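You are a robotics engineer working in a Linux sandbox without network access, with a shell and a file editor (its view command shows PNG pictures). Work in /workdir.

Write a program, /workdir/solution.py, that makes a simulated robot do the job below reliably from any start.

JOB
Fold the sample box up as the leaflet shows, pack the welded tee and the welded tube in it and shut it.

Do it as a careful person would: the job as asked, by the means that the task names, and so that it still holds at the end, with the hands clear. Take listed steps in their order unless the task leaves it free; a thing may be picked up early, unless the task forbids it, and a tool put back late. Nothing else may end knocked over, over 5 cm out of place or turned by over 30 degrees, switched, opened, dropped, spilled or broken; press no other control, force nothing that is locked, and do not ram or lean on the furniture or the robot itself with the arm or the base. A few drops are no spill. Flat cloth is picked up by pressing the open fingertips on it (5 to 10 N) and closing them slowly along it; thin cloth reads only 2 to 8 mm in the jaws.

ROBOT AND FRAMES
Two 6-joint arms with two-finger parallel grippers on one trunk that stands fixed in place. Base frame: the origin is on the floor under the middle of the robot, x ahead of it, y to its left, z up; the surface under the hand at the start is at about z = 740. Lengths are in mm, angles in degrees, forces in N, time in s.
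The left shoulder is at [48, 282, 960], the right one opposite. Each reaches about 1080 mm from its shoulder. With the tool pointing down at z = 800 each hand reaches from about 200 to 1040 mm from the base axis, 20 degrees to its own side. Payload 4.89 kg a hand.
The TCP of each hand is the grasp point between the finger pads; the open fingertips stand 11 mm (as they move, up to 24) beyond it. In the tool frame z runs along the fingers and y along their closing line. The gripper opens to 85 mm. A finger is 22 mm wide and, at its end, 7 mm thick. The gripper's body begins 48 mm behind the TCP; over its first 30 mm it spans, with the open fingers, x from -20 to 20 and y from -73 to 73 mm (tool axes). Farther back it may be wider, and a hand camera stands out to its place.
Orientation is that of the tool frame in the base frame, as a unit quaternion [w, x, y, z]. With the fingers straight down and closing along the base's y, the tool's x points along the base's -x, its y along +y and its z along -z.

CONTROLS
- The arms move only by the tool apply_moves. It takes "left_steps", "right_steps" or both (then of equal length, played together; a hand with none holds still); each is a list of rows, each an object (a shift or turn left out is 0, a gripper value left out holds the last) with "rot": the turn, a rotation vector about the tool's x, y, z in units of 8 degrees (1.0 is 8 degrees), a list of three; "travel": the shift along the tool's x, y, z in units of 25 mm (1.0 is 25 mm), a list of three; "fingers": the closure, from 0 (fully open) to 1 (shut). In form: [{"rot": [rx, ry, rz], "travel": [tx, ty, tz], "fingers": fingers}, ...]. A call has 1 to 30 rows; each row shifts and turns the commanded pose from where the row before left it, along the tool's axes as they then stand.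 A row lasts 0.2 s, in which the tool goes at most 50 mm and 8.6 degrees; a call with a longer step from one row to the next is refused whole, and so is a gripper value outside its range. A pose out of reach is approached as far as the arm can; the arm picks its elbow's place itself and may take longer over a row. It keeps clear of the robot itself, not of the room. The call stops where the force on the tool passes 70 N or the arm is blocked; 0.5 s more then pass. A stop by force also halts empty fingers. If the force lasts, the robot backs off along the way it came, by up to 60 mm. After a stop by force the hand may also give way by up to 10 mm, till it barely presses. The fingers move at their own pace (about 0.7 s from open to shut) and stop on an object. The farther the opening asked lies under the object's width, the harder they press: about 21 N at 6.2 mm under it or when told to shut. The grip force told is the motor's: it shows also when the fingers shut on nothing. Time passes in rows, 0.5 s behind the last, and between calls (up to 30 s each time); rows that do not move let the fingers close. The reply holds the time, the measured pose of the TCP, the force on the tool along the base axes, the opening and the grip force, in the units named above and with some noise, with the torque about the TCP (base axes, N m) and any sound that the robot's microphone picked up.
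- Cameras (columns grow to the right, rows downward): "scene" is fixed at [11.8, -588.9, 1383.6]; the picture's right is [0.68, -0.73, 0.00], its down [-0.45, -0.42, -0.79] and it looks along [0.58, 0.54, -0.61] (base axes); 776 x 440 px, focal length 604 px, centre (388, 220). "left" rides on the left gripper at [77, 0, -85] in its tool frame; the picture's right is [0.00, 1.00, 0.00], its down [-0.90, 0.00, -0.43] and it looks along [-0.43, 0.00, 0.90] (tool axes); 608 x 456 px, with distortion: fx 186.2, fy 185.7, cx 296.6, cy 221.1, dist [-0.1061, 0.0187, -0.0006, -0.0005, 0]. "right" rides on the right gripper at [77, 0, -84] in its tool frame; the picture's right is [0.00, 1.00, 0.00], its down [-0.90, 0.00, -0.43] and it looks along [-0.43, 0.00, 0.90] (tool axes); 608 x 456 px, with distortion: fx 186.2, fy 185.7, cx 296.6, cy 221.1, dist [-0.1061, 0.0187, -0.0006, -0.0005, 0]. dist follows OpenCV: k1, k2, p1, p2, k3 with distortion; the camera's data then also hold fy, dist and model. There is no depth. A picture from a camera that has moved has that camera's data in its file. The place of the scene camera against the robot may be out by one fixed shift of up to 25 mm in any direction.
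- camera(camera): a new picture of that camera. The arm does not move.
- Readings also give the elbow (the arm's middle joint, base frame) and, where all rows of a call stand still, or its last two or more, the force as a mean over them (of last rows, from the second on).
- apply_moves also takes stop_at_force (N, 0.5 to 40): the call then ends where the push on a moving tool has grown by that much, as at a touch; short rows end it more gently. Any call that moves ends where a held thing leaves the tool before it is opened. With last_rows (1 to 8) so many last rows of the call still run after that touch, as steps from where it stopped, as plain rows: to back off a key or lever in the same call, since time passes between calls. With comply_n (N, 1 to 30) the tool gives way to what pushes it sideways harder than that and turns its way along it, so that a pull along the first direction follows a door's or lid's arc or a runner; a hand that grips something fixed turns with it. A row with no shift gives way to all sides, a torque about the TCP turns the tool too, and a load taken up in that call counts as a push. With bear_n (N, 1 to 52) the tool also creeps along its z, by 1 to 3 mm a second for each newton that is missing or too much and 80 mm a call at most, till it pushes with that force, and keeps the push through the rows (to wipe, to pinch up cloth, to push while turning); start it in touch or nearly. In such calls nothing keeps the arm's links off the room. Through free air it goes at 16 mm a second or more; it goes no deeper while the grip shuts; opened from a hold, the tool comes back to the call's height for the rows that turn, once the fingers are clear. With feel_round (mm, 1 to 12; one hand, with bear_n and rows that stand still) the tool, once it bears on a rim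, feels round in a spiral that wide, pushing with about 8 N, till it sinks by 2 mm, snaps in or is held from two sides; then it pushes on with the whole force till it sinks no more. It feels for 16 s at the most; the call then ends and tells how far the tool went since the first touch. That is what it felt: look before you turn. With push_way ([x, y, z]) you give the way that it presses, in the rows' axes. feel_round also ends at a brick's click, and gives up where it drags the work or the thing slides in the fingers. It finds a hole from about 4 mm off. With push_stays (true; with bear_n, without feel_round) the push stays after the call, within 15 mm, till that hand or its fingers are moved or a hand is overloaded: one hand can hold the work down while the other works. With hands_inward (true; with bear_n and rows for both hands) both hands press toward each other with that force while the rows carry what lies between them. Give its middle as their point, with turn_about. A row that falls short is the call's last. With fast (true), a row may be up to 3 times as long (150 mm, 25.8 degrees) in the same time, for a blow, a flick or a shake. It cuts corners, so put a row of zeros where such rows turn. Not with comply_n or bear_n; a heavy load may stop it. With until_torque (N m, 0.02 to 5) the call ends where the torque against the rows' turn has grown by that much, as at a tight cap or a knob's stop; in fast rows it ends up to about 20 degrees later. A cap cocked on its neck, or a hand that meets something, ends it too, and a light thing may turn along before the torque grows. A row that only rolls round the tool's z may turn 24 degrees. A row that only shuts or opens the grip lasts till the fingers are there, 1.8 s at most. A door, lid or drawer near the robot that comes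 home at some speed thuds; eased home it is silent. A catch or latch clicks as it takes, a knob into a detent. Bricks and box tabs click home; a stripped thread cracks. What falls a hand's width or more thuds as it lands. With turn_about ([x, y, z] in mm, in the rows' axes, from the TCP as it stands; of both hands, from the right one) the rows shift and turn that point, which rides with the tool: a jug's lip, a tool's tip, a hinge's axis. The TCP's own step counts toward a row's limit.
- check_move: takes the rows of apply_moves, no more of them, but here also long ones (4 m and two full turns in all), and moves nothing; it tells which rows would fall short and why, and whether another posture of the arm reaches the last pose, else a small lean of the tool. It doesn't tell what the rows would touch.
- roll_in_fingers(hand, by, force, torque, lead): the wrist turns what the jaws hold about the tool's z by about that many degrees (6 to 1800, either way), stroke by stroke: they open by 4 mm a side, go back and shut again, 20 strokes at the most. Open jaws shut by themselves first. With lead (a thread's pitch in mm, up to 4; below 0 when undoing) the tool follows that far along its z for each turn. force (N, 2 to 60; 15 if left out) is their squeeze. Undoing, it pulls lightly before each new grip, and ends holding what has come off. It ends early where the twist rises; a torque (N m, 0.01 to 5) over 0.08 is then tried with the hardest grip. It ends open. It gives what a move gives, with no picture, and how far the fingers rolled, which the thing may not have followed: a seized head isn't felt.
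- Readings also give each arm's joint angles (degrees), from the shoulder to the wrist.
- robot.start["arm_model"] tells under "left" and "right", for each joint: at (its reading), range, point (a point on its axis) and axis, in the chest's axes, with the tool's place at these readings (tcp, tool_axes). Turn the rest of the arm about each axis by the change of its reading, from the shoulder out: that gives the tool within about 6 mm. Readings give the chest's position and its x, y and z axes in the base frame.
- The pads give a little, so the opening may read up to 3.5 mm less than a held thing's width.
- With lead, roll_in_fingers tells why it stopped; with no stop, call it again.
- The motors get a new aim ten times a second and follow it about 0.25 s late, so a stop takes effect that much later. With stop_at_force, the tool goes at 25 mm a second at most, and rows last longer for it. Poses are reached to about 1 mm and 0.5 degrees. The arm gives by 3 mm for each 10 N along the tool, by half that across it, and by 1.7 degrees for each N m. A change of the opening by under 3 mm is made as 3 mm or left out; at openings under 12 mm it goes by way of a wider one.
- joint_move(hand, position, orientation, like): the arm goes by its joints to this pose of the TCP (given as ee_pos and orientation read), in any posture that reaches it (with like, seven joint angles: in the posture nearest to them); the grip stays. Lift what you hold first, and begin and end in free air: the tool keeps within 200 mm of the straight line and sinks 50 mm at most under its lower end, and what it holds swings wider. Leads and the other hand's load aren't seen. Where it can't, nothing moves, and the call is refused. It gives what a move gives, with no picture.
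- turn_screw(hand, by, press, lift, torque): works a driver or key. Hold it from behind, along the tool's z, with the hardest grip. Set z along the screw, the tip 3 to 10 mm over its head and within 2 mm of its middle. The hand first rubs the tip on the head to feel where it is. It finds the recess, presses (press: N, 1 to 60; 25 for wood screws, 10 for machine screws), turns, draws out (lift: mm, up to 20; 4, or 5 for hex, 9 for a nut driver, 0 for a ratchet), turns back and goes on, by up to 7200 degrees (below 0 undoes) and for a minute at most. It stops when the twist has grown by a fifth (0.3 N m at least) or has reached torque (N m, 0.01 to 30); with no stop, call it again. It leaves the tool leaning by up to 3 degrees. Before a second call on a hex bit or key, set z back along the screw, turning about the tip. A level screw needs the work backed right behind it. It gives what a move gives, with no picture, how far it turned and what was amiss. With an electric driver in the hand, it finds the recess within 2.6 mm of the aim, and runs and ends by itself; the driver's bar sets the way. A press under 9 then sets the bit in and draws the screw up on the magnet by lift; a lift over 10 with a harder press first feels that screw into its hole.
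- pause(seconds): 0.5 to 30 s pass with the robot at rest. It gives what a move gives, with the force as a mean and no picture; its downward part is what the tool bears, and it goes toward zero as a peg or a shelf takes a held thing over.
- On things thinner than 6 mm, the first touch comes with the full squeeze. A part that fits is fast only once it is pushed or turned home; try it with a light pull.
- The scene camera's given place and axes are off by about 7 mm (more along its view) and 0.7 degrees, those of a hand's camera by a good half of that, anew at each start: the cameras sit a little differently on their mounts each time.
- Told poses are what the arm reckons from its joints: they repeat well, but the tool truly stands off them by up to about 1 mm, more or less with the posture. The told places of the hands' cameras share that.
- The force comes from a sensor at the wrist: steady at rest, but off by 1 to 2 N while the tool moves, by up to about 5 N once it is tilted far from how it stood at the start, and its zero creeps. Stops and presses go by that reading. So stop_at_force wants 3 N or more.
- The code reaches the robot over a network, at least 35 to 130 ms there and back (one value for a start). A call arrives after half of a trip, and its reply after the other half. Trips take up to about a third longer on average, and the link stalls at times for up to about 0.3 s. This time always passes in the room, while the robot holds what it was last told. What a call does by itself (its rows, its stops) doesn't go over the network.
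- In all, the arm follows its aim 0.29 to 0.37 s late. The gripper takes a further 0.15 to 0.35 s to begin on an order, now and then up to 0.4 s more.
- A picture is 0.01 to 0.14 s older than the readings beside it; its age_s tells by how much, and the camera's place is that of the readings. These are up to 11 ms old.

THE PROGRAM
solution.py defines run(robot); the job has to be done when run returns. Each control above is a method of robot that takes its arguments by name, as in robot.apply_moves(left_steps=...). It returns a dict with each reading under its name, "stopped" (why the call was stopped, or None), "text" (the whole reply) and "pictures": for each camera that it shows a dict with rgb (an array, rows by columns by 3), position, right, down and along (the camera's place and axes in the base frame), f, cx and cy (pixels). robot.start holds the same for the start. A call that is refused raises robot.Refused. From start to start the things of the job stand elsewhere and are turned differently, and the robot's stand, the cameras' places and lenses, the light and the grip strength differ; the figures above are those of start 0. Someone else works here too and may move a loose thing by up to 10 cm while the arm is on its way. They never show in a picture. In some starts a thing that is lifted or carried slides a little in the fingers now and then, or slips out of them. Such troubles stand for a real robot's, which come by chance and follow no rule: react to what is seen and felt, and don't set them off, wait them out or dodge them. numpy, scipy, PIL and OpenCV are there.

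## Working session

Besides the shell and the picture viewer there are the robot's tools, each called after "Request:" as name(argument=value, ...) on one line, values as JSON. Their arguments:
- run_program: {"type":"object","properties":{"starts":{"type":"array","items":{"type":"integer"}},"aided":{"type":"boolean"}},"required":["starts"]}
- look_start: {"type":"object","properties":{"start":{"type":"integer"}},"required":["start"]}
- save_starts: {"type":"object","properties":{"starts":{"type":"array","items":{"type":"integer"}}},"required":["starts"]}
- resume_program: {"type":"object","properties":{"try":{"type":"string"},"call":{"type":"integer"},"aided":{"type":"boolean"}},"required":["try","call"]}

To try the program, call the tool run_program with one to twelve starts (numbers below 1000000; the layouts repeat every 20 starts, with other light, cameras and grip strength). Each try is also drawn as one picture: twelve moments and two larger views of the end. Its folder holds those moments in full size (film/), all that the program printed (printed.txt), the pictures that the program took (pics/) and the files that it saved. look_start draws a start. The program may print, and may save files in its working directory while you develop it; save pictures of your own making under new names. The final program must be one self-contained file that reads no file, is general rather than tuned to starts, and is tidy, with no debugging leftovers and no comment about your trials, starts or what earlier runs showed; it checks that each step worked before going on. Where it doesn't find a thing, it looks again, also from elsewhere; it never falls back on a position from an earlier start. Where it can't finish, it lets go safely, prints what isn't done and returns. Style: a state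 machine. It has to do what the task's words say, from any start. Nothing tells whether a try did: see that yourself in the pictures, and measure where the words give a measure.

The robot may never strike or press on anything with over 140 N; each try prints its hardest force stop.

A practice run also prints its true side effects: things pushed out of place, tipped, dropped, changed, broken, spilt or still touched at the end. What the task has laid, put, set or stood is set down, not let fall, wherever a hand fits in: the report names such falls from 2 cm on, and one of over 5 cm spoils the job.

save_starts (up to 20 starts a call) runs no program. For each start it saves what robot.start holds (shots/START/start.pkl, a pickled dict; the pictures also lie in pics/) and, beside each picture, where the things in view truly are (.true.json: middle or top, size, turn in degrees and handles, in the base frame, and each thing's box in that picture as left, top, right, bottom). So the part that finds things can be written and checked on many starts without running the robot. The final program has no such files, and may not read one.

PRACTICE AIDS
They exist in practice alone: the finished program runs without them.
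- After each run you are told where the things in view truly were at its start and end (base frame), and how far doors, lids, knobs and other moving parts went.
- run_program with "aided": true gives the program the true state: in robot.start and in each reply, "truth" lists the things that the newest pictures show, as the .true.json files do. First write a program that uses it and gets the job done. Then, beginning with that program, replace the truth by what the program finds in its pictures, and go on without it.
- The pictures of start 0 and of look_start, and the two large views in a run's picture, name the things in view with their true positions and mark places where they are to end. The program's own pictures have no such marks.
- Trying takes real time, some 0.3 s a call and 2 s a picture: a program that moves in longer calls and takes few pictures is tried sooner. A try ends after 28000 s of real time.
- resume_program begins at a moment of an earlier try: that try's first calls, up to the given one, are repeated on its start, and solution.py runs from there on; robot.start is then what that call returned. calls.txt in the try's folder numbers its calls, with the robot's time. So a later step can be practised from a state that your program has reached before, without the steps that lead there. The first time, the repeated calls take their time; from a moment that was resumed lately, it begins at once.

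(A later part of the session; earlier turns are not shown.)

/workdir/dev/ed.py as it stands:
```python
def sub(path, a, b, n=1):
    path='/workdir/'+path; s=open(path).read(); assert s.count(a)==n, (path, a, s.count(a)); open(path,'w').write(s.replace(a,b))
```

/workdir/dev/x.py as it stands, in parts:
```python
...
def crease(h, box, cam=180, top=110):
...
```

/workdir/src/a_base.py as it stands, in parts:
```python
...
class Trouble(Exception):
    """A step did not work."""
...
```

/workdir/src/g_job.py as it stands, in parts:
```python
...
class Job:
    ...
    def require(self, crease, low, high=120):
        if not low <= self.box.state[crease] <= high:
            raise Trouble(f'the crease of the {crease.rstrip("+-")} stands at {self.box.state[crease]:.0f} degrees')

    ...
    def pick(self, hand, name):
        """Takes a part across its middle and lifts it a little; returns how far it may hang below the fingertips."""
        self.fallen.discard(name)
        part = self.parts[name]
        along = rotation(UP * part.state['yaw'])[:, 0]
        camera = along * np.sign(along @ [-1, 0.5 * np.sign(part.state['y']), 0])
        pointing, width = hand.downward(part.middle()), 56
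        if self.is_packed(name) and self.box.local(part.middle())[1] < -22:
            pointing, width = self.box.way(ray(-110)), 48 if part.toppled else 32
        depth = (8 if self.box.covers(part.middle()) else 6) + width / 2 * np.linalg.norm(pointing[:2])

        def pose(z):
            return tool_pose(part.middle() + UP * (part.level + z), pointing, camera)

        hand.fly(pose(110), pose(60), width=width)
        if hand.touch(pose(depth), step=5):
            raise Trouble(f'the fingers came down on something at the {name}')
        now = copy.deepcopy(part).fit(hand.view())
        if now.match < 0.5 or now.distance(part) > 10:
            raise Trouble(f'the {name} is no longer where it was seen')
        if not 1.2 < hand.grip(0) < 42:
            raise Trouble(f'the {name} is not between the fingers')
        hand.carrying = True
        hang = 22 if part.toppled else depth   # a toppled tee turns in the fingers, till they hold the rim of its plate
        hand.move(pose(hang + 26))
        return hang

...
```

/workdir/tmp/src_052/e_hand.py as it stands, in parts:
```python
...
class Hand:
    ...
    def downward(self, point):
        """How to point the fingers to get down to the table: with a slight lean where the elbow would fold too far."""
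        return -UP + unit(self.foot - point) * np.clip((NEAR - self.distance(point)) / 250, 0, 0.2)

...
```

Request:
run_program(starts=[213], aided=true)

```text
start 213: the program ran to its end; ended at 4 s after 21 calls; force stops 0; side effects: none; picture: runs/063_start213/film.png
truly, at the start (base frame, mm): sample box middle [442.0, -124.0, 741.0], turned 21.0 degrees; welded tee middle [348.0, -379.0, 750.0], turned 144.0 degrees; sample box inside top [441.0, -123.0, 743.0], turned 21.0 degrees; welded tube middle [345.0, 311.0, 750.0], turned -29.0 degrees; sample box right lid wing middle [464.0, 110.0, 741.0], turned to 0.0 degrees (shut 90.0, open 0.0); sample box right back ear middle [512.0, 16.0, 741.0], turned to 0.0 degrees (shut 90.0, open 0.0); leaflet middle [716.0, -146.0, 873.0], turned -87.0 degrees; sample box right side middle [550.0, -82.0, 741.0], turned to 0.0 degrees (shut 90.0, open 0.0); sample box inner wall middle [501.0, -275.0, 741.0], turned to 0.0 degrees (shut 90.0, open 0.0); sample box lid middle [367.0, 69.0, 741.0], turned to 0.0 degrees (shut 90.0, open 0.0); sample box right front ear middle [589.0, -182.0, 741.0], turned to -0.0 degrees (shut 90.0, open 0.0); sample box back wall middle [403.0, -25.0, 741.0], turned to -0.0 degrees (shut 90.0, open 0.0); sample box wall top middle [491.0, -249.0, 741.0], turned to -0.0 degrees (shut 90.0, open 0.0); sample box lid flap middle [332.0, 159.0, 741.0], turned to 0.0 degrees (shut 90.0, open 0.0); sample box front wall middle [481.0, -223.0, 741.0], turned to -0.0 degrees (shut 90.0, open 0.0); sample box left front ear middle [373.0, -267.0, 741.0], turned to -0.0 degrees (shut 90.0, open 0.0)
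truly, at the end (base frame, mm): sample box middle [442.0, -124.0, 741.0], turned 21.0 degrees; welded tee middle [348.0, -379.0, 750.0], turned 144.0 degrees; sample box inside top [441.0, -123.0, 743.0], turned 21.0 degrees; welded tube middle [345.0, 311.0, 750.0], turned -29.0 degrees; sample box left front ear middle [373.0, -267.0, 741.0], turned to -0.0 degrees (shut 90.0, open 0.0); sample box inner wall middle [501.0, -275.0, 741.0], turned to 0.0 degrees (shut 90.0, open 0.0); sample box wall top middle [491.0, -249.0, 741.0], turned to -0.0 degrees (shut 90.0, open 0.0); sample box front wall middle [481.0, -223.0, 741.0], turned to -0.0 degrees (shut 90.0, open 0.0); sample box left side middle [334.0, -167.0, 741.0], turned to 0.0 degrees (shut 90.0, open 0.0); sample box right lid wing middle [464.0, 110.0, 741.0], turned to 0.0 degrees (shut 90.0, open 0.0); sample box right back ear middle [512.0, 16.0, 741.0], turned to 0.0 degrees (shut 90.0, open 0.0); sample box right front ear middle [589.0, -182.0, 741.0], turned to -0.0 degrees (shut 90.0, open 0.0); sample box right side middle [550.0, -82.0, 741.0], turned to 0.0 degrees (shut 90.0, open 0.0); leaflet middle [716.0, -146.0, 873.0], turned -87.0 degrees; sample box lid middle [367.0, 69.0, 741.0], turned to 0.0 degrees (shut 90.0, open 0.0); sample box left back ear middle [296.0, -68.0, 741.0], turned to 0.0 degrees (shut 90.0, open 0.0)
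truly, parts that move: sample box right lid wing turns from 90 (shut) to 0 (open) degrees: 0 at the start, 0 to 0 on the way, 0 at the end; sample box right back ear turns from 90 (shut) to 0 (open) degrees: 0 at the start, 0 to 0 on the way, 0 at the end; sample box right side turns from 90 (shut) to 0 (open) degrees: 0 at the start, 0 to 0 on the way, 0 at the end; sample box inner wall turns from 90 (shut) to 0 (open) degrees: 0 at the start, 0 to 0 on the way, 0 at the end; sample box lid turns from 90 (shut) to 0 (open) degrees: 0 at the start, 0 to 0 on the way, 0 at the end; sample box right front ear turns from 90 (shut) to 0 (open) degrees: -0 at the start, -0 to -0 on the way, -0 at the end; sample box back wall turns from 90 (shut) to 0 (open) degrees: -0 at the start, -0 to -0 on the way, -0 at the end; sample box wall top turns from 90 (shut) to 0 (open) degrees: -0 at the start, -0 to -0 on the way, -0 at the end
270 -420 
  0: right hand would fall short: row 3 (row 3: the arm would meet the robot's body; short by 18.0 mm and 0.0 degrees; no clear posture
  45: right hand would fall short: row 3 (row 3: the arm would meet the robot's body; short by 18.0 mm and 0.0 degrees; no clear posture
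  80: right hand would fall short: row 3 (row 3: the arm would meet the robot's body; short by 18.0 mm and 0.0 degrees; no clear posture
  100: right hand would fall short: row 3 (row 3: the arm would meet the robot's body; short by 18.0 mm and 0.0 degrees; no clear posture
  135: right hand would fall short: row 3 (row 3: the arm would meet the robot's body; short by 18.0 mm and 0.0 degrees; no clear posture
285 -420 
  0: every row is in reach
  45: every row is in reach
  80: every row is in reach
  100: every row is in reach
  135: every row is in reach
270 -340 
  0: every row is in reach
  45: every row is in reach
  80: every row is in reach
  100: every row is in reach
  135: every row is in reach
300 -420 
  0: every row is in reach
  45: every row is in reach
  80: every row is in reach
  100: every row is in reach
  135: every row is in reach
```

```bash
cd /workdir; PYTHONPATH=dev python3 - <<'E'
from ed import sub
sub('src/g_job.py', '''        hang = 22 if part.toppled else depth   # a toppled tee turns in the fingers, till they hold the rim of its plate
''', '''        # A toppled tee turns in the fingers till they hold its plate's rim; after a leaning grip one end hangs lower.
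        hang = (22 if part.toppled else depth) + part.length / 2 * abs(pointing @ along)
''')
sub('src/e_hand.py', "/ 250, 0, 0.2)", "/ 250, 0, 0.27)")
sub('src/g_job.py', '''            raise Trouble(f'the crease of the {crease.rstrip("+-")} stands at {self.box.state[crease]:.0f} degrees')''',
 '''            raise Trouble(f'the {crease.rstrip("+-")} crease stands at {self.box.state[crease]:.0f} degrees')''')
sub('src/g_job.py', '''f'the edge of the {panel.rstrip("+-")} did not come off the table\'''', '''f'the {panel.rstrip("+-")} panel did not come off the table\'''')
E
dev/b.sh dbg ""; cp -r src tmp/src_063
```

```text
(no output)
```

Request:
run_program(starts=[300,302,303,304,306,309,310,317,318,319])

```text
start 300: the program ran to its end; ended at 1092 s after 440 calls; force stops 0; side effects: none; picture: runs/064_start300/film.png
truly, at the start (base frame, mm): sample box middle [448.0, -33.0, 741.0], turned -20.0 degrees; welded tee middle [546.0, -344.0, 750.0], turned -30.0 degrees; sample box inside top [448.0, -31.0, 743.0], turned -20.0 degrees; welded tube middle [487.0, 327.0, 750.0], turned -147.0 degrees; sample box lid flap middle [550.0, 253.0, 741.0], turned to 0.0 degrees (shut 90.0, open 0.0); sample box right front ear middle [521.0, -173.0, 741.0], turned to -0.0 degrees (shut 90.0, open 0.0); sample box right lid wing middle [619.0, 130.0, 741.0], turned to 0.0 degrees (shut 90.0, open 0.0); sample box lid middle [518.0, 162.0, 741.0], turned to 0.0 degrees (shut 90.0, open 0.0); leaflet middle [754.0, -13.0, 873.0], turned -89.0 degrees; sample box right side middle [557.0, -72.0, 741.0], turned to 0.0 degrees (shut 90.0, open 0.0); sample box wall top middle [403.0, -159.0, 741.0], turned to -0.0 degrees (shut 90.0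, open 0.0); sample box inner wall middle [393.0, -185.0, 741.0], turned to 0.0 degrees (shut 90.0, open 0.0); sample box front wall middle [412.0, -133.0, 741.0], turned to -0.0 degrees (shut 90.0, open 0.0); sample box left lid wing middle [419.0, 201.0, 741.0], turned to 0.0 degrees (shut 90.0, open 0.0); sample box back wall middle [484.0, 67.0, 741.0], turned to -0.0 degrees (shut 90.0, open 0.0); sample box right back ear middle [593.0, 28.0, 741.0], turned to 0.0 degrees (shut 90.0, open 0.0)
truly, at the end (base frame, mm): sample box inside top [476.0, -33.0, 743.0], turned -1.0 degrees; sample box wall top middle [475.0, -113.0, 791.0], turned to 89.2 degrees (shut 90.0, open 0.0); sample box front wall middle [475.0, -116.0, 766.0], turned to 89.4 degrees (shut 90.0, open 0.0); sample box inner wall middle [475.0, -109.0, 766.0], turned to 89.9 degrees (shut 90.0, open 0.0); sample box lid flap middle [475.0, -105.0, 766.0], turned to 85.8 degrees (shut 90.0, open 0.0); sample box lid middle [476.0, -28.0, 788.0], turned to 93.9 degrees (shut 90.0, open 0.0); sample box right side middle [567.0, -36.0, 766.0], turned to 89.5 degrees (shut 90.0, open 0.0); sample box left lid wing middle [393.0, -29.0, 770.0], turned to 102.4 degrees (shut 90.0, open 0.0); sample box left side middle [384.0, -34.0, 766.0], turned to 89.5 degrees (shut 90.0, open 0.0); sample box back wall middle [477.0, 48.0, 766.0], turned to 87.6 degrees (shut 90.0, open 0.0); sample box left back ear middle [412.0, 45.0, 766.0], turned to 89.4 degrees (shut 90.0, open 0.0); leaflet middle [754.0, -13.0, 873.0], turned -89.0 degrees; yellow plug middle [493.0, 626.0, 748.0], turned -90.0 degrees
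truly, parts that move: sample box lid flap turns from 90 (shut) to 0 (open) degrees: 0 at the start, -1.7 to 98.8 on the way, 85.8 at the end; sample box right front ear turns from 90 (shut) to 0 (open) degrees: -0 at the start, -67.3 to 156.3 on the way, 89.6 at the end; sample box right lid wing turns from 90 (shut) to 0 (open) degrees: 0 at the start, 0 to 172 on the way, 102.6 at the end; sample box lid turns from 90 (shut) to 0 (open) degrees: 0 at the start, -0.3 to 93.9 on the way, 93.9 at the end; sample box right side turns from 90 (shut) to 0 (open) degrees: 0 at the start, 0 to 157.3 on the way, 89.5 at the end; sample box wall top turns from 90 (shut) to 0 (open) degrees: -0 at the start, -0 to 98.4 on the way, 89.2 at the end; sample box inner wall turns from 90 (shut) to 0 (open) degrees: 0 at the start, -4.2 to 108.7 on the way, 89.9 at the end; sample box front wall turns from 90 (shut) to 0 (open) degrees: -0 at the start, -0.2 to 90.7 on the way, 89.4 at the end
The box is folded, packed and shut.

start 302: the program ran to its end; ended at 1108 s after 440 calls; force stops 0; side effects: none; picture: runs/064_start302/film.png
truly, at the start (base frame, mm): sample box middle [408.0, 65.0, 741.0], turned 5.0 degrees; welded tee middle [607.0, -299.0, 750.0], turned -19.0 degrees; sample box inside top [408.0, 67.0, 743.0], turned 5.0 degrees; welded tube middle [490.0, 498.0, 750.0], turned 15.0 degrees; sample box right front ear middle [533.0, -32.0, 741.0], turned to -0.0 degrees (shut 90.0, open 0.0); leaflet middle [720.0, 46.0, 873.0], turned -92.0 degrees; sample box inner wall middle [422.0, -96.0, 741.0], turned to 0.0 degrees (shut 90.0, open 0.0); sample box wall top middle [420.0, -69.0, 741.0], turned to -0.0 degrees (shut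 90.0, open 0.0); sample box right lid wing middle [495.0, 284.0, 741.0], turned to 0.0 degrees (shut 90.0, open 0.0); sample box front wall middle [417.0, -41.0, 741.0], turned to -0.0 degrees (shut 90.0, open 0.0); sample box right side middle [524.0, 75.0, 741.0], turned to 0.0 degrees (shut 90.0, open 0.0); sample box lid flap middle [381.0, 368.0, 741.0], turned to 0.0 degrees (shut 90.0, open 0.0); yellow plug middle [443.0, 676.0, 748.0], turned -90.0 degrees; sample box right back ear middle [514.0, 180.0, 741.0], turned to 0.0 degrees (shut 90.0, open 0.0); sample box left front ear middle [302.0, -52.0, 741.0], turned to -0.0 degrees (shut 90.0, open 0.0); sample box lid middle [390.0, 271.0, 741.0], turned to 0.0 degrees (shut 90.0, open 0.0)
truly, at the end (base frame, mm): sample box inside top [423.0, 1.0, 743.0], turned 1.0 degrees; sample box wall top middle [424.0, -79.0, 791.0], turned to 90.0 degrees (shut 90.0, open 0.0); sample box front wall middle [424.0, -82.0, 766.0], turned to 89.4 degrees (shut 90.0, open 0.0); sample box inner wall middle [424.0, -75.0, 766.0], turned to 89.2 degrees (shut 90.0, open 0.0); sample box lid flap middle [424.0, -71.0, 766.0], turned to 85.7 degrees (shut 90.0, open 0.0); sample box lid middle [423.0, 6.0, 788.0], turned to 94.0 degrees (shut 90.0, open 0.0); sample box right lid wing middle [506.0, 5.0, 770.0], turned to 102.6 degrees (shut 90.0, open 0.0); sample box right side middle [515.0, 1.0, 766.0], turned to 89.5 degrees (shut 90.0, open 0.0); sample box left lid wing middle [340.0, 2.0, 770.0], turned to 102.4 degrees (shut 90.0, open 0.0); sample box left side middle [331.0, -2.0, 766.0], turned to 89.5 degrees (shut 90.0, open 0.0); sample box back wall middle [421.0, 82.0, 766.0], turned to 87.6 degrees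 (shut 90.0, open 0.0); leaflet middle [720.0, 46.0, 873.0], turned -92.0 degrees
truly, parts that move: sample box right front ear turns from 90 (shut) to 0 (open) degrees: -0 at the start, -68.5 to 157.6 on the way, 89.6 at the end; sample box inner wall turns from 90 (shut) to 0 (open) degrees: 0 at the start, -4.5 to 108.4 on the way, 89.2 at the end; sample box wall top turns from 90 (shut) to 0 (open) degrees: -0 at the start, -0 to 98.4 on the way, 90 at the end; sample box right lid wing turns from 90 (shut) to 0 (open) degrees: 0 at the start, 0 to 172 on the way, 102.6 at the end; sample box front wall turns from 90 (shut) to 0 (open) degrees: -0 at the start, -0.2 to 90.7 on the way, 89.4 at the end; sample box right side turns from 90 (shut) to 0 (open) degrees: 0 at the start, 0 to 157.7 on the way, 89.5 at the end; sample box lid flap turns from 90 (shut) to 0 (open) degrees: 0 at the start, -7.7 to 98 on the way, 85.7 at the end; sample box right back ear turns from 90 (shut) to 0 (open) degrees: 0 at the start, -68.5 to 155.8 on the way, 89.4 at the end
The box is folded, packed and shut.

start 303: the program ran to its end; ended at 1114 s after 460 calls; force stops 0; side effects: none; picture: runs/064_start303/film.png
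truly, at the start (base frame, mm): sample box middle [468.0, -41.0, 741.0], turned 17.0 degrees; welded tee middle [327.0, -296.0, 750.0], turned 153.0 degrees; sample box inside top [468.0, -40.0, 743.0], turned 17.0 degrees; welded tube middle [574.0, 280.0, 750.0], turned 84.0 degrees; leaflet middle [727.0, 2.0, 873.0], turned -89.0 degrees; sample box right lid wing middle [509.0, 191.0, 741.0], turned to 0.0 degrees (shut 90.0, open 0.0); sample box inner wall middle [515.0, -196.0, 741.0], turned to -0.0 degrees (shut 90.0, open 0.0); sample box right back ear middle [549.0, 94.0, 742.0], turned to 0.0 degrees (shut 90.0, open 0.0); sample box wall top middle [507.0, -170.0, 741.0], turned to -0.0 degrees (shut 90.0, open 0.0); sample box front wall middle [499.0, -143.0, 741.0], turned to -0.0 degrees (shut 90.0, open 0.0); sample box right front ear middle [610.0, -111.0, 741.0], turned to -0.0 degrees (shut 90.0, open 0.0); sample box left front ear middle [388.0, -178.0, 742.0], turned to 0.0 degrees (shut 90.0, open 0.0); sample box lid middle [408.0, 157.0, 741.0], turned to 0.0 degrees (shut 90.0, open 0.0); sample box right side middle [580.0, -8.0, 741.0], turned to 0.0 degrees (shut 90.0, open 0.0); sample box back wall middle [438.0, 61.0, 741.0], turned to -0.0 degrees (shut 90.0, open 0.0); sample box lid flap middle [380.0, 250.0, 742.0], turned to 0.0 degrees (shut 90.0, open 0.0)
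truly, at the end (base frame, mm): sample box inside top [425.0, -35.0, 743.0], turned 2.0 degrees; sample box wall top middle [427.0, -115.0, 790.0], turned to 91.0 degrees (shut 90.0, open 0.0); sample box front wall middle [427.0, -118.0, 766.0], turned to 89.4 degrees (shut 90.0, open 0.0); sample box inner wall middle [427.0, -111.0, 766.0], turned to 88.1 degrees (shut 90.0, open 0.0); sample box lid flap middle [427.0, -106.0, 766.0], turned to 85.6 degrees (shut 90.0, open 0.0); sample box lid middle [424.0, -29.0, 788.0], turned to 94.1 degrees (shut 90.0, open 0.0); sample box right side middle [516.0, -33.0, 766.0], turned to 89.5 degrees (shut 90.0, open 0.0); sample box left lid wing middle [342.0, -35.0, 770.0], turned to 102.5 degrees (shut 90.0, open 0.0); sample box left side middle [333.0, -39.0, 766.0], turned to 89.5 degrees (shut 90.0, open 0.0); sample box back wall middle [422.0, 46.0, 766.0], turned to 87.6 degrees (shut 90.0, open 0.0); leaflet middle [727.0, 2.0, 873.0], turned -89.0 degrees; yellow plug middle [443.0, 627.0, 748.0], turned -90.0 degrees
truly, parts that move: sample box right lid wing turns from 90 (shut) to 0 (open) degrees: 0 at the start, 0 to 172 on the way, 102.6 at the end; sample box inner wall turns from 90 (shut) to 0 (open) degrees: -0 at the start, -4.2 to 108.8 on the way, 88.1 at the end; sample box right back ear turns from 90 (shut) to 0 (open) degrees: 0 at the start, -69.1 to 155.8 on the way, 89.4 at the end; sample box wall top turns from 90 (shut) to 0 (open) degrees: -0 at the start, -0 to 98.4 on the way, 91 at the end; sample box front wall turns from 90 (shut) to 0 (open) degrees: -0 at the start, -0.2 to 90.5 on the way, 89.4 at the end; sample box right front ear turns from 90 (shut) to 0 (open) degrees: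 -0 at the start, -69.1 to 157.2 on the way, 89.6 at the end; sample box left front ear turns from 90 (shut) to 0 (open) degrees: 0 at the start, -68.4 to 159.6 on the way, 89.6 at the end; sample box lid turns from 90 (shut) to 0 (open) degrees: 0 at the start, -0.3 to 94.1 on the way, 94.1 at the end
The box is folded, packed and shut.

start 304: the program ran to its end; ended at 1089 s after 439 calls; force stops 0; side effects: none; picture: runs/064_start304/film.png
truly, at the start (base frame, mm): sample box middle [600.0, -7.0, 741.0], turned 16.0 degrees; welded tee middle [682.0, -359.0, 750.0], turned 163.0 degrees; sample box inside top [600.0, -5.0, 743.0], turned 16.0 degrees; welded tube middle [712.0, 364.0, 750.0], turned -1.0 degrees; sample box right lid wing middle [644.0, 225.0, 741.0], turned to 0.0 degrees (shut 90.0, open 0.0); sample box inner wall middle [645.0, -162.0, 741.0], turned to 0.0 degrees (shut 90.0, open 0.0); sample box wall top middle [637.0, -136.0, 741.0], turned to -0.0 degrees (shut 90.0, open 0.0); sample box lid flap middle [516.0, 285.0, 741.0], turned to 0.0 degrees (shut 90.0, open 0.0); sample box lid middle [543.0, 192.0, 741.0], turned to 0.0 degrees (shut 90.0, open 0.0); sample box front wall middle [630.0, -109.0, 741.0], turned to -0.0 degrees (shut 90.0, open 0.0); sample box left front ear middle [518.0, -142.0, 741.0], turned to -0.0 degrees (shut 90.0, open 0.0); sample box right back ear middle [683.0, 127.0, 741.0], turned to 0.0 degrees (shut 90.0, open 0.0); sample box back wall middle [571.0, 95.0, 741.0], turned to -0.0 degrees (shut 90.0, open 0.0); sample box right front ear middle [741.0, -78.0, 741.0], turned to -0.0 degrees (shut 90.0, open 0.0); sample box left lid wing middle [440.0, 166.0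, 741.0], turned to 0.0 degrees (shut 90.0, open 0.0); sample box left side middle [489.0, -39.0, 741.0], turned to 0.0 degrees (shut 90.0, open 0.0)
truly, at the end (base frame, mm): sample box inside top [578.0, -6.0, 743.0], turned 2.0 degrees; sample box wall top middle [580.0, -87.0, 791.0], turned to 87.9 degrees (shut 90.0, open 0.0); sample box front wall middle [580.0, -90.0, 766.0], turned to 89.4 degrees (shut 90.0, open 0.0); sample box inner wall middle [580.0, -83.0, 767.0], turned to 91.3 degrees (shut 90.0, open 0.0); sample box lid flap middle [580.0, -78.0, 767.0], turned to 85.9 degrees (shut 90.0, open 0.0); sample box lid middle [578.0, -1.0, 789.0], turned to 93.8 degrees (shut 90.0, open 0.0); sample box right side middle [669.0, -5.0, 766.0], turned to 89.5 degrees (shut 90.0, open 0.0); sample box left lid wing middle [495.0, -6.0, 770.0], turned to 102.7 degrees (shut 90.0, open 0.0); sample box left side middle [486.0, -11.0, 766.0], turned to 89.5 degrees (shut 90.0, open 0.0); sample box back wall middle [575.0, 75.0, 766.0], turned to 87.6 degrees (shut 90.0, open 0.0); leaflet middle [864.0, -8.0, 873.0], turned -85.0 degrees; yellow plug middle [593.0, 626.0, 748.0], turned -90.0 degrees
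truly, parts that move: sample box right lid wing turns from 90 (shut) to 0 (open) degrees: 0 at the start, 0 to 172 on the way, 102.7 at the end; sample box inner wall turns from 90 (shut) to 0 (open) degrees: 0 at the start, -3 to 110.2 on the way, 91.3 at the end; sample box wall top turns from 90 (shut) to 0 (open) degrees: -0 at the start, -0 to 98.1 on the way, 87.9 at the end; sample box lid flap turns from 90 (shut) to 0 (open) degrees: 0 at the start, -8.2 to 98.9 on the way, 85.9 at the end; sample box lid turns from 90 (shut) to 0 (open) degrees: 0 at the start, -0.3 to 93.8 on the way, 93.8 at the end; sample box front wall turns from 90 (shut) to 0 (open) degrees: -0 at the start, -0.2 to 90.6 on the way, 89.4 at the end; sample box left front ear turns from 90 (shut) to 0 (open) degrees: -0 at the start, -68.2 to 158.6 on the way, 89.6 at the end; sample box right back ear turns from 90 (shut) to 0 (open) degrees: 0 at the start, -68.1 to 155.8 on the way, 89.4 at the end
The box is folded, packed and shut.

start 306: the program ran to its end; ended at 1086 s after 424 calls; force stops 0; side effects: none; picture: runs/064_start306/film.png
truly, at the start (base frame, mm): sample box middle [478.0, -122.0, 741.0], turned 3.0 degrees; welded tee middle [616.0, -494.0, 750.0], turned -148.0 degrees; sample box inside top [477.0, -120.0, 743.0], turned 3.0 degrees; welded tube middle [467.0, 309.0, 750.0], turned 88.0 degrees; sample box right front ear middle [599.0, -223.0, 741.0], turned to -0.0 degrees (shut 90.0, open 0.0); sample box right lid wing middle [572.0, 94.0, 741.0], turned to 0.0 degrees (shut 90.0, open 0.0); sample box inner wall middle [486.0, -283.0, 741.0], turned to 0.0 degrees (shut 90.0, open 0.0); sample box right back ear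 middle [588.0, -10.0, 741.0], turned to 0.0 degrees (shut 90.0, open 0.0); sample box wall top middle [484.0, -256.0, 741.0], turned to -0.0 degrees (shut 90.0, open 0.0); sample box lid middle [467.0, 85.0, 741.0], turned to 0.0 degrees (shut 90.0, open 0.0); sample box back wall middle [472.0, -15.0, 741.0], turned to -0.0 degrees (shut 90.0, open 0.0); sample box front wall middle [483.0, -228.0, 741.0], turned to -0.0 degrees (shut 90.0, open 0.0); sample box lid flap middle [462.0, 182.0, 741.0], turned to 0.0 degrees (shut 90.0, open 0.0); leaflet middle [758.0, -122.0, 873.0], turned -90.0 degrees; sample box right side middle [594.0, -116.0, 741.0], turned to 0.0 degrees (shut 90.0, open 0.0); sample box left lid wing middle [361.0, 83.0, 741.0], turned to 0.0 degrees (shut 90.0, open 0.0)
truly, at the end (base frame, mm): sample box inside top [475.0, -33.0, 743.0], turned 1.0 degrees; sample box wall top middle [477.0, -114.0, 791.0], turned to 86.8 degrees (shut 90.0, open 0.0); sample box front wall middle [477.0, -117.0, 766.0], turned to 89.4 degrees (shut 90.0, open 0.0); sample box inner wall middle [477.0, -110.0, 767.0], turned to 92.3 degrees (shut 90.0, open 0.0); sample box lid flap middle [476.0, -105.0, 766.0], turned to 85.8 degrees (shut 90.0, open 0.0); sample box lid middle [475.0, -28.0, 788.0], turned to 93.9 degrees (shut 90.0, open 0.0); sample box right side middle [567.0, -33.0, 766.0], turned to 89.5 degrees (shut 90.0, open 0.0); sample box left lid wing middle [392.0, -32.0, 770.0], turned to 102.5 degrees (shut 90.0, open 0.0); sample box left side middle [383.0, -37.0, 766.0], turned to 89.5 degrees (shut 90.0, open 0.0); leaflet middle [758.0, -122.0, 873.0], turned -90.0 degrees; sample box back wall middle [474.0, 47.0, 766.0],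 turned to 87.6 degrees (shut 90.0, open 0.0); yellow plug middle [493.0, 526.0, 748.0], turned -90.0 degrees
truly, parts that move: sample box right front ear turns from 90 (shut) to 0 (open) degrees: -0 at the start, -66.1 to 156 on the way, 89.6 at the end; sample box right lid wing turns from 90 (shut) to 0 (open) degrees: 0 at the start, 0 to 172 on the way, 102.7 at the end; sample box inner wall turns from 90 (shut) to 0 (open) degrees: 0 at the start, -4.6 to 110.4 on the way, 92.3 at the end; sample box right back ear turns from 90 (shut) to 0 (open) degrees: 0 at the start, -66.1 to 158.4 on the way, 89.4 at the end; sample box wall top turns from 90 (shut) to 0 (open) degrees: -0 at the start, -0 to 98.1 on the way, 86.8 at the end; sample box lid turns from 90 (shut) to 0 (open) degrees: 0 at the start, -0.3 to 93.9 on the way, 93.9 at the end; sample box back wall turns from 90 (shut) to 0 (open) degrees: -0 at the start, -0 to 90.5 on the way, 87.6 at the end; sample box front wall turns from 90 (shut) to 0 (open) degrees: -0 at the start, -0.2 to 90.7 on the way, 89.4 at the end
The box is folded, packed and shut.

start 309: the program ran to its end; ended at 1153 s after 473 calls; force stops 0; side effects: none; picture: runs/064_start309/film.png
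truly, at the start (base frame, mm): sample box middle [527.0, -54.0, 741.0], turned -15.0 degrees; welded tee middle [608.0, -318.0, 750.0], turned -58.0 degrees; sample box inside top [528.0, -53.0, 743.0], turned -15.0 degrees; welded tube middle [560.0, 356.0, 750.0], turned 169.0 degrees; sample box wall top middle [492.0, -184.0, 741.0], turned to -0.0 degrees (shut 90.0, open 0.0); sample box inner wall middle [485.0, -210.0, 741.0], turned to 0.0 degrees (shut 90.0, open 0.0); sample box front wall middle [500.0, -157.0, 741.0], turned to -0.0 degrees (shut 90.0, open 0.0); sample box right front ear middle [611.0, -188.0, 741.0], turned to -0.0 degrees (shut 90.0, open 0.0); sample box lid flap middle [606.0, 239.0, 741.0], turned to 0.0 degrees (shut 90.0, open 0.0); sample box left front ear middle [387.0, -128.0, 741.0], turned to -0.0 degrees (shut 90.0, open 0.0); sample box right side middle [639.0, -84.0, 741.0], turned to 0.0 degrees (shut 90.0, open 0.0); sample box left side middle [415.0, -24.0, 741.0], turned to 0.0 degrees (shut 90.0, open 0.0); sample box lid middle [581.0, 146.0, 741.0], turned to 0.0 degrees (shut 90.0, open 0.0); sample box right lid wing middle [684.0, 121.0, 741.0], turned to 0.0 degrees (shut 90.0, open 0.0); leaflet middle [818.0, -102.0, 873.0], turned -86.0 degrees; sample box left lid wing middle [480.0, 177.0, 741.0], turned to 0.0 degrees (shut 90.0, open 0.0)
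truly, at the end (base frame, mm): sample box inside top [524.0, -36.0, 743.0], turned -3.0 degrees; sample box wall top middle [520.0, -116.0, 791.0], turned to 87.2 degrees (shut 90.0, open 0.0); sample box front wall middle [520.0, -120.0, 766.0], turned to 89.4 degrees (shut 90.0, open 0.0); sample box inner wall middle [520.0, -113.0, 767.0], turned to 92.0 degrees (shut 90.0, open 0.0); sample box lid flap middle [520.0, -108.0, 766.0], turned to 85.9 degrees (shut 90.0, open 0.0); sample box lid middle [524.0, -31.0, 789.0], turned to 93.9 degrees (shut 90.0, open 0.0); sample box right side middle [615.0, -43.0, 766.0], turned to 89.5 degrees (shut 90.0, open 0.0); sample box left lid wing middle [441.0, -29.0, 770.0], turned to 102.6 degrees (shut 90.0, open 0.0); sample box left side middle [432.0, -33.0, 766.0], turned to 89.5 degrees (shut 90.0, open 0.0); sample box back wall middle [528.0, 45.0, 766.0], turned to 87.6 degrees (shut 90.0, open 0.0); leaflet middle [818.0, -102.0, 873.0], turned -86.0 degrees; yellow plug middle [543.0, 576.0, 748.0], turned -90.0 degrees
truly, parts that move: sample box wall top turns from 90 (shut) to 0 (open) degrees: -0 at the start, -0 to 98.4 on the way, 87.2 at the end; sample box inner wall turns from 90 (shut) to 0 (open) degrees: 0 at the start, -3.6 to 110.1 on the way, 92 at the end; sample box front wall turns from 90 (shut) to 0 (open) degrees: -0 at the start, -0.2 to 90.7 on the way, 89.4 at the end; sample box right front ear turns from 90 (shut) to 0 (open) degrees: -0 at the start, -63.7 to 157.2 on the way, 89.6 at the end; sample box lid flap turns from 90 (shut) to 0 (open) degrees: 0 at the start, -2.2 to 99.9 on the way, 85.9 at the end; sample box left front ear turns from 90 (shut) to 0 (open) degrees: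 -0 at the start, -71.1 to 156.6 on the way, 89.6 at the end; sample box right side turns from 90 (shut) to 0 (open) degrees: 0 at the start, 0 to 156.2 on the way, 89.5 at the end; sample box left side turns from 90 (shut) to 0 (open) degrees: 0 at the start, 0 to 158.5 on the way, 89.5 at the end
The box is folded, packed and shut.

start 310: the program ran to its end; ended at 1046 s after 437 calls; force stops 0; side effects: none; picture: runs/064_start310/film.png
truly, at the start (base frame, mm): sample box middle [431.0, -48.0, 741.0], turned 10.0 degrees; welded tee middle [561.0, -343.0, 750.0], turned -175.0 degrees; sample box inside top [431.0, -46.0, 743.0], turned 10.0 degrees; welded tube middle [441.0, 414.0, 750.0], turned 70.0 degrees; sample box inner wall middle [460.0, -207.0, 741.0], turned to -0.0 degrees (shut 90.0, open 0.0); sample box right lid wing middle [497.0, 178.0, 741.0], turned to 0.0 degrees (shut 90.0, open 0.0); sample box wall top middle [455.0, -180.0, 741.0], turned to -0.0 degrees (shut 90.0, open 0.0); sample box front wall middle [450.0, -152.0, 741.0], turned to -0.0 degrees (shut 90.0, open 0.0); sample box right front ear middle [564.0, -133.0, 741.0], turned to -0.0 degrees (shut 90.0, open 0.0); sample box right back ear middle [526.0, 77.0, 741.0], turned to 0.0 degrees (shut 90.0, open 0.0); sample box lid middle [394.0, 156.0, 741.0], turned to -0.0 degrees (shut 90.0, open 0.0); sample box lid flap middle [376.0, 251.0, 741.0], turned to 0.0 degrees (shut 90.0, open 0.0); leaflet middle [753.0, 26.0, 873.0], turned -96.0 degrees; sample box left front ear middle [336.0, -174.0, 741.0], turned to -0.0 degrees (shut 90.0, open 0.0); sample box back wall middle [412.0, 57.0, 741.0], turned to -0.0 degrees (shut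 90.0, open 0.0); sample box right side middle [545.0, -27.0, 741.0], turned to 0.0 degrees (shut 90.0, open 0.0)
truly, at the end (base frame, mm): sample box middle [475.0, -40.0, 741.0], turned 0.0 degrees; sample box inside top [475.0, -38.0, 743.0], turned 0.0 degrees; sample box wall top middle [476.0, -118.0, 791.0], turned to 82.8 degrees (shut 90.0, open 0.0); sample box front wall middle [476.0, -122.0, 766.0], turned to 89.5 degrees (shut 90.0, open 0.0); sample box inner wall middle [476.0, -115.0, 767.0], turned to 96.3 degrees (shut 90.0, open 0.0); sample box lid flap middle [476.0, -110.0, 768.0], turned to 86.3 degrees (shut 90.0, open 0.0); sample box lid middle [475.0, -33.0, 789.0], turned to 93.4 degrees (shut 90.0, open 0.0); sample box right side middle [567.0, -39.0, 766.0], turned to 89.4 degrees (shut 90.0, open 0.0); sample box left lid wing middle [393.0, -36.0, 771.0], turned to 102.5 degrees (shut 90.0, open 0.0); sample box left side middle [384.0, -40.0, 766.0], turned to 89.4 degrees (shut 90.0, open 0.0); sample box back wall middle [475.0, 43.0, 766.0], turned to 87.6 degrees (shut 90.0, open 0.0); leaflet middle [753.0, 26.0, 873.0], turned -96.0 degrees
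truly, parts that move: sample box inner wall turns from 90 (shut) to 0 (open) degrees: -0 at the start, -1.6 to 109.6 on the way, 96.3 at the end; sample box right lid wing turns from 90 (shut) to 0 (open) degrees: 0 at the start, 0 to 172 on the way, 102.7 at the end; sample box wall top turns from 90 (shut) to 0 (open) degrees: -0 at the start, -0 to 88.7 on the way, 82.8 at the end; sample box front wall turns from 90 (shut) to 0 (open) degrees: -0 at the start, -0.3 to 90.6 on the way, 89.5 at the end; sample box right front ear turns from 90 (shut) to 0 (open) degrees: -0 at the start, -65.3 to 155.1 on the way, 89.6 at the end; sample box right back ear turns from 90 (shut) to 0 (open) degrees: 0 at the start, -65.2 to 156.5 on the way, 89.5 at the end; sample box lid turns from 90 (shut) to 0 (open) degrees: -0 at the start, -0.3 to 93.4 on the way, 93.4 at the end; sample box lid flap turns from 90 (shut) to 0 (open) degrees: 0 at the start, -2.3 to 99.1 on the way, 86.3 at the end
The box is folded, packed and shut.

start 317: the program ran to its end; ended at 1079 s after 429 calls; force stops 0; side effects: none; picture: runs/064_start317/film.png
truly, at the start (base frame, mm): sample box middle [468.0, -58.0, 741.0], turned -13.0 degrees; welded tee middle [469.0, -381.0, 750.0], turned -105.0 degrees; sample box inside top [468.0, -56.0, 743.0], turned -13.0 degrees; welded tube middle [552.0, 345.0, 750.0], turned -148.0 degrees; sample box lid middle [515.0, 144.0, 741.0], turned to 0.0 degrees (shut 90.0, open 0.0); sample box lid flap middle [536.0, 238.0, 741.0], turned to 0.0 degrees (shut 90.0, open 0.0); sample box right lid wing middle [619.0, 123.0, 741.0], turned to 0.0 degrees (shut 90.0, open 0.0); sample box left lid wing middle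 [412.0, 171.0, 741.0], turned to 0.0 degrees (shut 90.0, open 0.0); sample box right front ear middle [557.0, -189.0, 741.0], turned to -0.0 degrees (shut 90.0, open 0.0); sample box back wall middle [492.0, 46.0, 741.0], turned to -0.0 degrees (shut 90.0, open 0.0); sample box inner wall middle [432.0, -215.0, 741.0], turned to 0.0 degrees (shut 90.0, open 0.0); sample box wall top middle [438.0, -188.0, 741.0], turned to -0.0 degrees (shut 90.0, open 0.0); sample box right back ear middle [605.0, 19.0, 741.0], turned to 0.0 degrees (shut 90.0, open 0.0); sample box left back ear middle [379.0, 71.0, 741.0], turned to 0.0 degrees (shut 90.0, open 0.0); sample box front wall middle [444.0, -161.0, 741.0], turned to -0.0 degrees (shut 90.0, open 0.0); leaflet middle [768.0, -8.0, 873.0], turned -93.0 degrees
truly, at the end (base frame, mm): sample box inside top [476.0, -38.0, 743.0], turned -2.0 degrees; sample box wall top middle [474.0, -118.0, 791.0], turned to 89.6 degrees (shut 90.0, open 0.0); sample box front wall middle [474.0, -122.0, 766.0], turned to 89.4 degrees (shut 90.0, open 0.0); sample box inner wall middle [474.0, -114.0, 766.0], turned to 89.6 degrees (shut 90.0, open 0.0); sample box lid flap middle [474.0, -110.0, 767.0], turned to 86.0 degrees (shut 90.0, open 0.0); sample box lid middle [476.0, -33.0, 789.0], turned to 93.7 degrees (shut 90.0, open 0.0); sample box right side middle [568.0, -42.0, 766.0], turned to 89.8 degrees (shut 90.0, open 0.0); sample box left lid wing middle [393.0, -33.0, 770.0], turned to 102.4 degrees (shut 90.0, open 0.0); sample box left side middle [384.0, -37.0, 766.0], turned to 89.5 degrees (shut 90.0, open 0.0); sample box back wall middle [478.0, 43.0, 766.0], turned to 87.6 degrees (shut 90.0, open 0.0); leaflet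 middle [768.0, -8.0, 873.0], turned -93.0 degrees; yellow plug middle [493.0, 576.0, 748.0], turned -90.0 degrees
truly, parts that move: sample box lid turns from 90 (shut) to 0 (open) degrees: 0 at the start, -0.3 to 93.7 on the way, 93.7 at the end; sample box lid flap turns from 90 (shut) to 0 (open) degrees: 0 at the start, -1.2 to 99.1 on the way, 86 at the end; sample box right lid wing turns from 90 (shut) to 0 (open) degrees: 0 at the start, -0.3 to 172 on the way, 102.4 at the end; sample box left lid wing turns from 90 (shut) to 0 (open) degrees: 0 at the start, -0.2 to 172 on the way, 102.4 at the end; sample box right front ear turns from 90 (shut) to 0 (open) degrees: -0 at the start, -66.3 to 157.3 on the way, 89.6 at the end; sample box back wall turns from 90 (shut) to 0 (open) degrees: -0 at the start, -0 to 90.5 on the way, 87.6 at the end; sample box inner wall turns from 90 (shut) to 0 (open) degrees: 0 at the start, -2.4 to 108.4 on the way, 89.6 at the end; sample box wall top turns from 90 (shut) to 0 (open) degrees: -0 at the start, -0 to 98 on the way, 89.6 at the end
The box is folded, packed and shut.

start 318: the program ran to its end; ended at 1086 s after 440 calls; force stops 0; side effects: none; picture: runs/064_start318/film.png
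truly, at the start (base frame, mm): sample box middle [394.0, 18.0, 741.0], turned 17.0 degrees; welded tee middle [629.0, -315.0, 750.0], turned -76.0 degrees; sample box inside top [394.0, 20.0, 743.0], turned 17.0 degrees; welded tube middle [455.0, 382.0, 750.0], turned -95.0 degrees; leaflet middle [707.0, 61.0, 873.0], turned -88.0 degrees; sample box right front ear middle [536.0, -52.0, 741.0], turned to -0.0 degrees (shut 90.0, open 0.0); sample box inner wall middle [441.0, -137.0, 741.0], turned to -0.0 degrees (shut 90.0, open 0.0); sample box wall top middle [433.0, -110.0, 741.0], turned to -0.0 degrees (shut 90.0, open 0.0); sample box front wall middle [425.0, -84.0, 741.0], turned to -0.0 degrees (shut 90.0, open 0.0); sample box right lid wing middle [436.0, 250.0, 741.0], turned to 0.0 degrees (shut 90.0, open 0.0); sample box right back ear middle [475.0, 153.0, 741.0], turned to 0.0 degrees (shut 90.0, open 0.0); sample box right side middle [506.0, 51.0, 741.0], turned to 0.0 degrees (shut 90.0, open 0.0); sample box left front ear middle [314.0, -118.0, 741.0], turned to -0.0 degrees (shut 90.0, open 0.0); sample box lid middle [335.0, 217.0, 741.0], turned to -0.0 degrees (shut 90.0, open 0.0); sample box back wall middle [364.0, 120.0, 741.0], turned to -0.0 degrees (shut 90.0, open 0.0); sample box lid flap middle [308.0, 309.0, 741.0], turned to 0.0 degrees (shut 90.0, open 0.0)
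truly, at the end (base frame, mm): sample box inside top [425.0, 3.0, 743.0], turned 1.0 degrees; sample box wall top middle [427.0, -78.0, 790.0], turned to 90.8 degrees (shut 90.0, open 0.0); sample box front wall middle [427.0, -81.0, 766.0], turned to 89.4 degrees (shut 90.0, open 0.0); sample box inner wall middle [427.0, -74.0, 766.0], turned to 88.4 degrees (shut 90.0, open 0.0); sample box lid flap middle [427.0, -69.0, 767.0], turned to 86.1 degrees (shut 90.0, open 0.0); sample box lid middle [425.0, 8.0, 789.0], turned to 93.6 degrees (shut 90.0, open 0.0); sample box right side middle [517.0, 3.0, 766.0], turned to 89.4 degrees (shut 90.0, open 0.0); sample box left lid wing middle [342.0, 4.0, 770.0], turned to 102.5 degrees (shut 90.0, open 0.0); sample box left side middle [333.0, -1.0, 766.0], turned to 89.4 degrees (shut 90.0, open 0.0); sample box back wall middle [424.0, 84.0, 766.0], turned to 87.6 degrees (shut 90.0, open 0.0); leaflet middle [707.0, 61.0, 873.0], turned -88.0 degrees
truly, parts that move: sample box right front ear turns from 90 (shut) to 0 (open) degrees: -0 at the start, -68.3 to 156.2 on the way, 89.6 at the end; sample box inner wall turns from 90 (shut) to 0 (open) degrees: -0 at the start, -4.4 to 108.8 on the way, 88.4 at the end; sample box wall top turns from 90 (shut) to 0 (open) degrees: -0 at the start, -0 to 98.4 on the way, 90.8 at the end; sample box front wall turns from 90 (shut) to 0 (open) degrees: -0 at the start, -0.2 to 90.6 on the way, 89.4 at the end; sample box right lid wing turns from 90 (shut) to 0 (open) degrees: 0 at the start, 0 to 172 on the way, 102.6 at the end; sample box right back ear turns from 90 (shut) to 0 (open) degrees: 0 at the start, -68.2 to 156 on the way, 89.4 at the end; sample box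 right side turns from 90 (shut) to 0 (open) degrees: 0 at the start, 0 to 157.6 on the way, 89.4 at the end; sample box left front ear turns from 90 (shut) to 0 (open) degrees: -0 at the start, -68.2 to 159.1 on the way, 89.6 at the end
The box is folded, packed and shut.

start 319: the program ran to its end; ended at 1168 s after 479 calls; force stops 0; side effects: none; picture: runs/064_start319/film.png
truly, at the start (base frame, mm): sample box middle [428.0, 109.0, 741.0], turned 22.0 degrees; welded tee middle [576.0, -271.0, 750.0], turned 50.0 degrees; sample box inside top [428.0, 111.0, 743.0], turned 22.0 degrees; welded tube middle [515.0, 446.0, 750.0], turned -58.0 degrees; sample box right lid wing middle [448.0, 344.0, 741.0], turned to 0.0 degrees (shut 90.0, open 0.0); sample box right back ear middle [497.0, 251.0, 741.0], turned to 0.0 degrees (shut 90.0, open 0.0); sample box lid middle [351.0, 302.0, 741.0], turned to -0.0 degrees (shut 90.0, open 0.0); sample box inner wall middle [489.0, -41.0, 741.0], turned to -0.0 degrees (shut 90.0, open 0.0); sample box lid flap middle [315.0, 391.0, 741.0], turned to 0.0 degrees (shut 90.0, open 0.0); sample box back wall middle [389.0, 208.0, 741.0], turned to -0.0 degrees (shut 90.0, open 0.0); sample box wall top middle [478.0, -15.0, 741.0], turned to -0.0 degrees (shut 90.0, open 0.0); sample box right side middle [536.0, 153.0, 741.0], turned to 0.0 degrees (shut 90.0, open 0.0); sample box front wall middle [468.0, 11.0, 741.0], turned to -0.0 degrees (shut 90.0, open 0.0); leaflet middle [710.0, 145.0, 873.0], turned -91.0 degrees; sample box right front ear middle [576.0, 53.0, 741.0], turned to -0.0 degrees (shut 90.0, open 0.0); sample box left front ear middle [361.0, -34.0, 741.0],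 turned to -0.0 degrees (shut 90.0, open 0.0)
truly, at the end (base frame, mm): sample box middle [424.0, 1.0, 741.0], turned 0.0 degrees; sample box inside top [424.0, 3.0, 743.0], turned 0.0 degrees; sample box wall top middle [424.0, -77.0, 791.0], turned to 88.9 degrees (shut 90.0, open 0.0); sample box front wall middle [424.0, -81.0, 766.0], turned to 89.4 degrees (shut 90.0, open 0.0); sample box inner wall middle [424.0, -73.0, 767.0], turned to 90.3 degrees (shut 90.0, open 0.0); sample box lid flap middle [424.0, -69.0, 767.0], turned to 85.9 degrees (shut 90.0, open 0.0); sample box lid middle [424.0, 8.0, 789.0], turned to 93.8 degrees (shut 90.0, open 0.0); sample box right side middle [515.0, 1.0, 766.0], turned to 89.5 degrees (shut 90.0, open 0.0); sample box left lid wing middle [341.0, 5.0, 770.0], turned to 102.5 degrees (shut 90.0, open 0.0); sample box left side middle [332.0, 1.0, 766.0], turned to 89.5 degrees (shut 90.0, open 0.0); sample box back wall middle [423.0, 84.0, 766.0], turned to 87.6 degrees (shut 90.0, open 0.0); leaflet middle [710.0, 145.0, 873.0], turned -91.0 degrees
truly, parts that move: sample box right lid wing turns from 90 (shut) to 0 (open) degrees: 0 at the start, 0 to 172 on the way, 102.5 at the end; sample box right back ear turns from 90 (shut) to 0 (open) degrees: 0 at the start, -68 to 157.9 on the way, 89.4 at the end; sample box lid turns from 90 (shut) to 0 (open) degrees: -0 at the start, -0.3 to 93.8 on the way, 93.8 at the end; sample box inner wall turns from 90 (shut) to 0 (open) degrees: -0 at the start, -2.8 to 108.2 on the way, 90.3 at the end; sample box lid flap turns from 90 (shut) to 0 (open) degrees: 0 at the start, -2.5 to 98.3 on the way, 85.9 at the end; sample box back wall turns from 90 (shut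) to 0 (open) degrees: -0 at the start, -0 to 90.5 on the way, 87.6 at the end; sample box wall top turns from 90 (shut) to 0 (open) degrees: -0 at the start, -0 to 97.3 on the way, 88.9 at the end; sample box right side turns from 90 (shut) to 0 (open) degrees: 0 at the start, 0 to 157.5 on the way, 89.5 at the end
The box is folded, packed and shut.
```

```bash
cd /workdir && wc -l src/*.py && cat dev/b.sh && ls runs | tail -12 && ls runs/064_start310 | head -30
```

```text
   67 src/a_base.py
  132 src/b_view.py
  225 src/c_blank.py
   60 src/d_parts.py
  141 src/e_hand.py
  342 src/f_folds.py
  424 src/g_job.py
   33 src/h_run.py
 1424 total
#!/bin/bash
# b.sh            -> tidy solution; b.sh dbg ['python line'] -> with the spy
cd /workdir; cat src/*.py > solution.py
if [ -n "$1" ]; then echo -e "\n$2" >> solution.py; cat dev/spy.py >> solution.py; fi
python3 -m py_compile solution.py
062_start212
063_start213
064_start300
064_start302
064_start303
064_start304
064_start306
064_start309
064_start310
064_start317
064_start318
064_start319
at_0.pkl
at_153.pkl
at_179.pkl
at_206.pkl
at_228.pkl
at_253.pkl
at_291.pkl
at_31.pkl
at_353.pkl
at_374.pkl
at_410.pkl
at_97.pkl
brief.txt
calls.txt
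film
film.png
log.txt
looks.pkl
pics
printed.txt
solution.py
```

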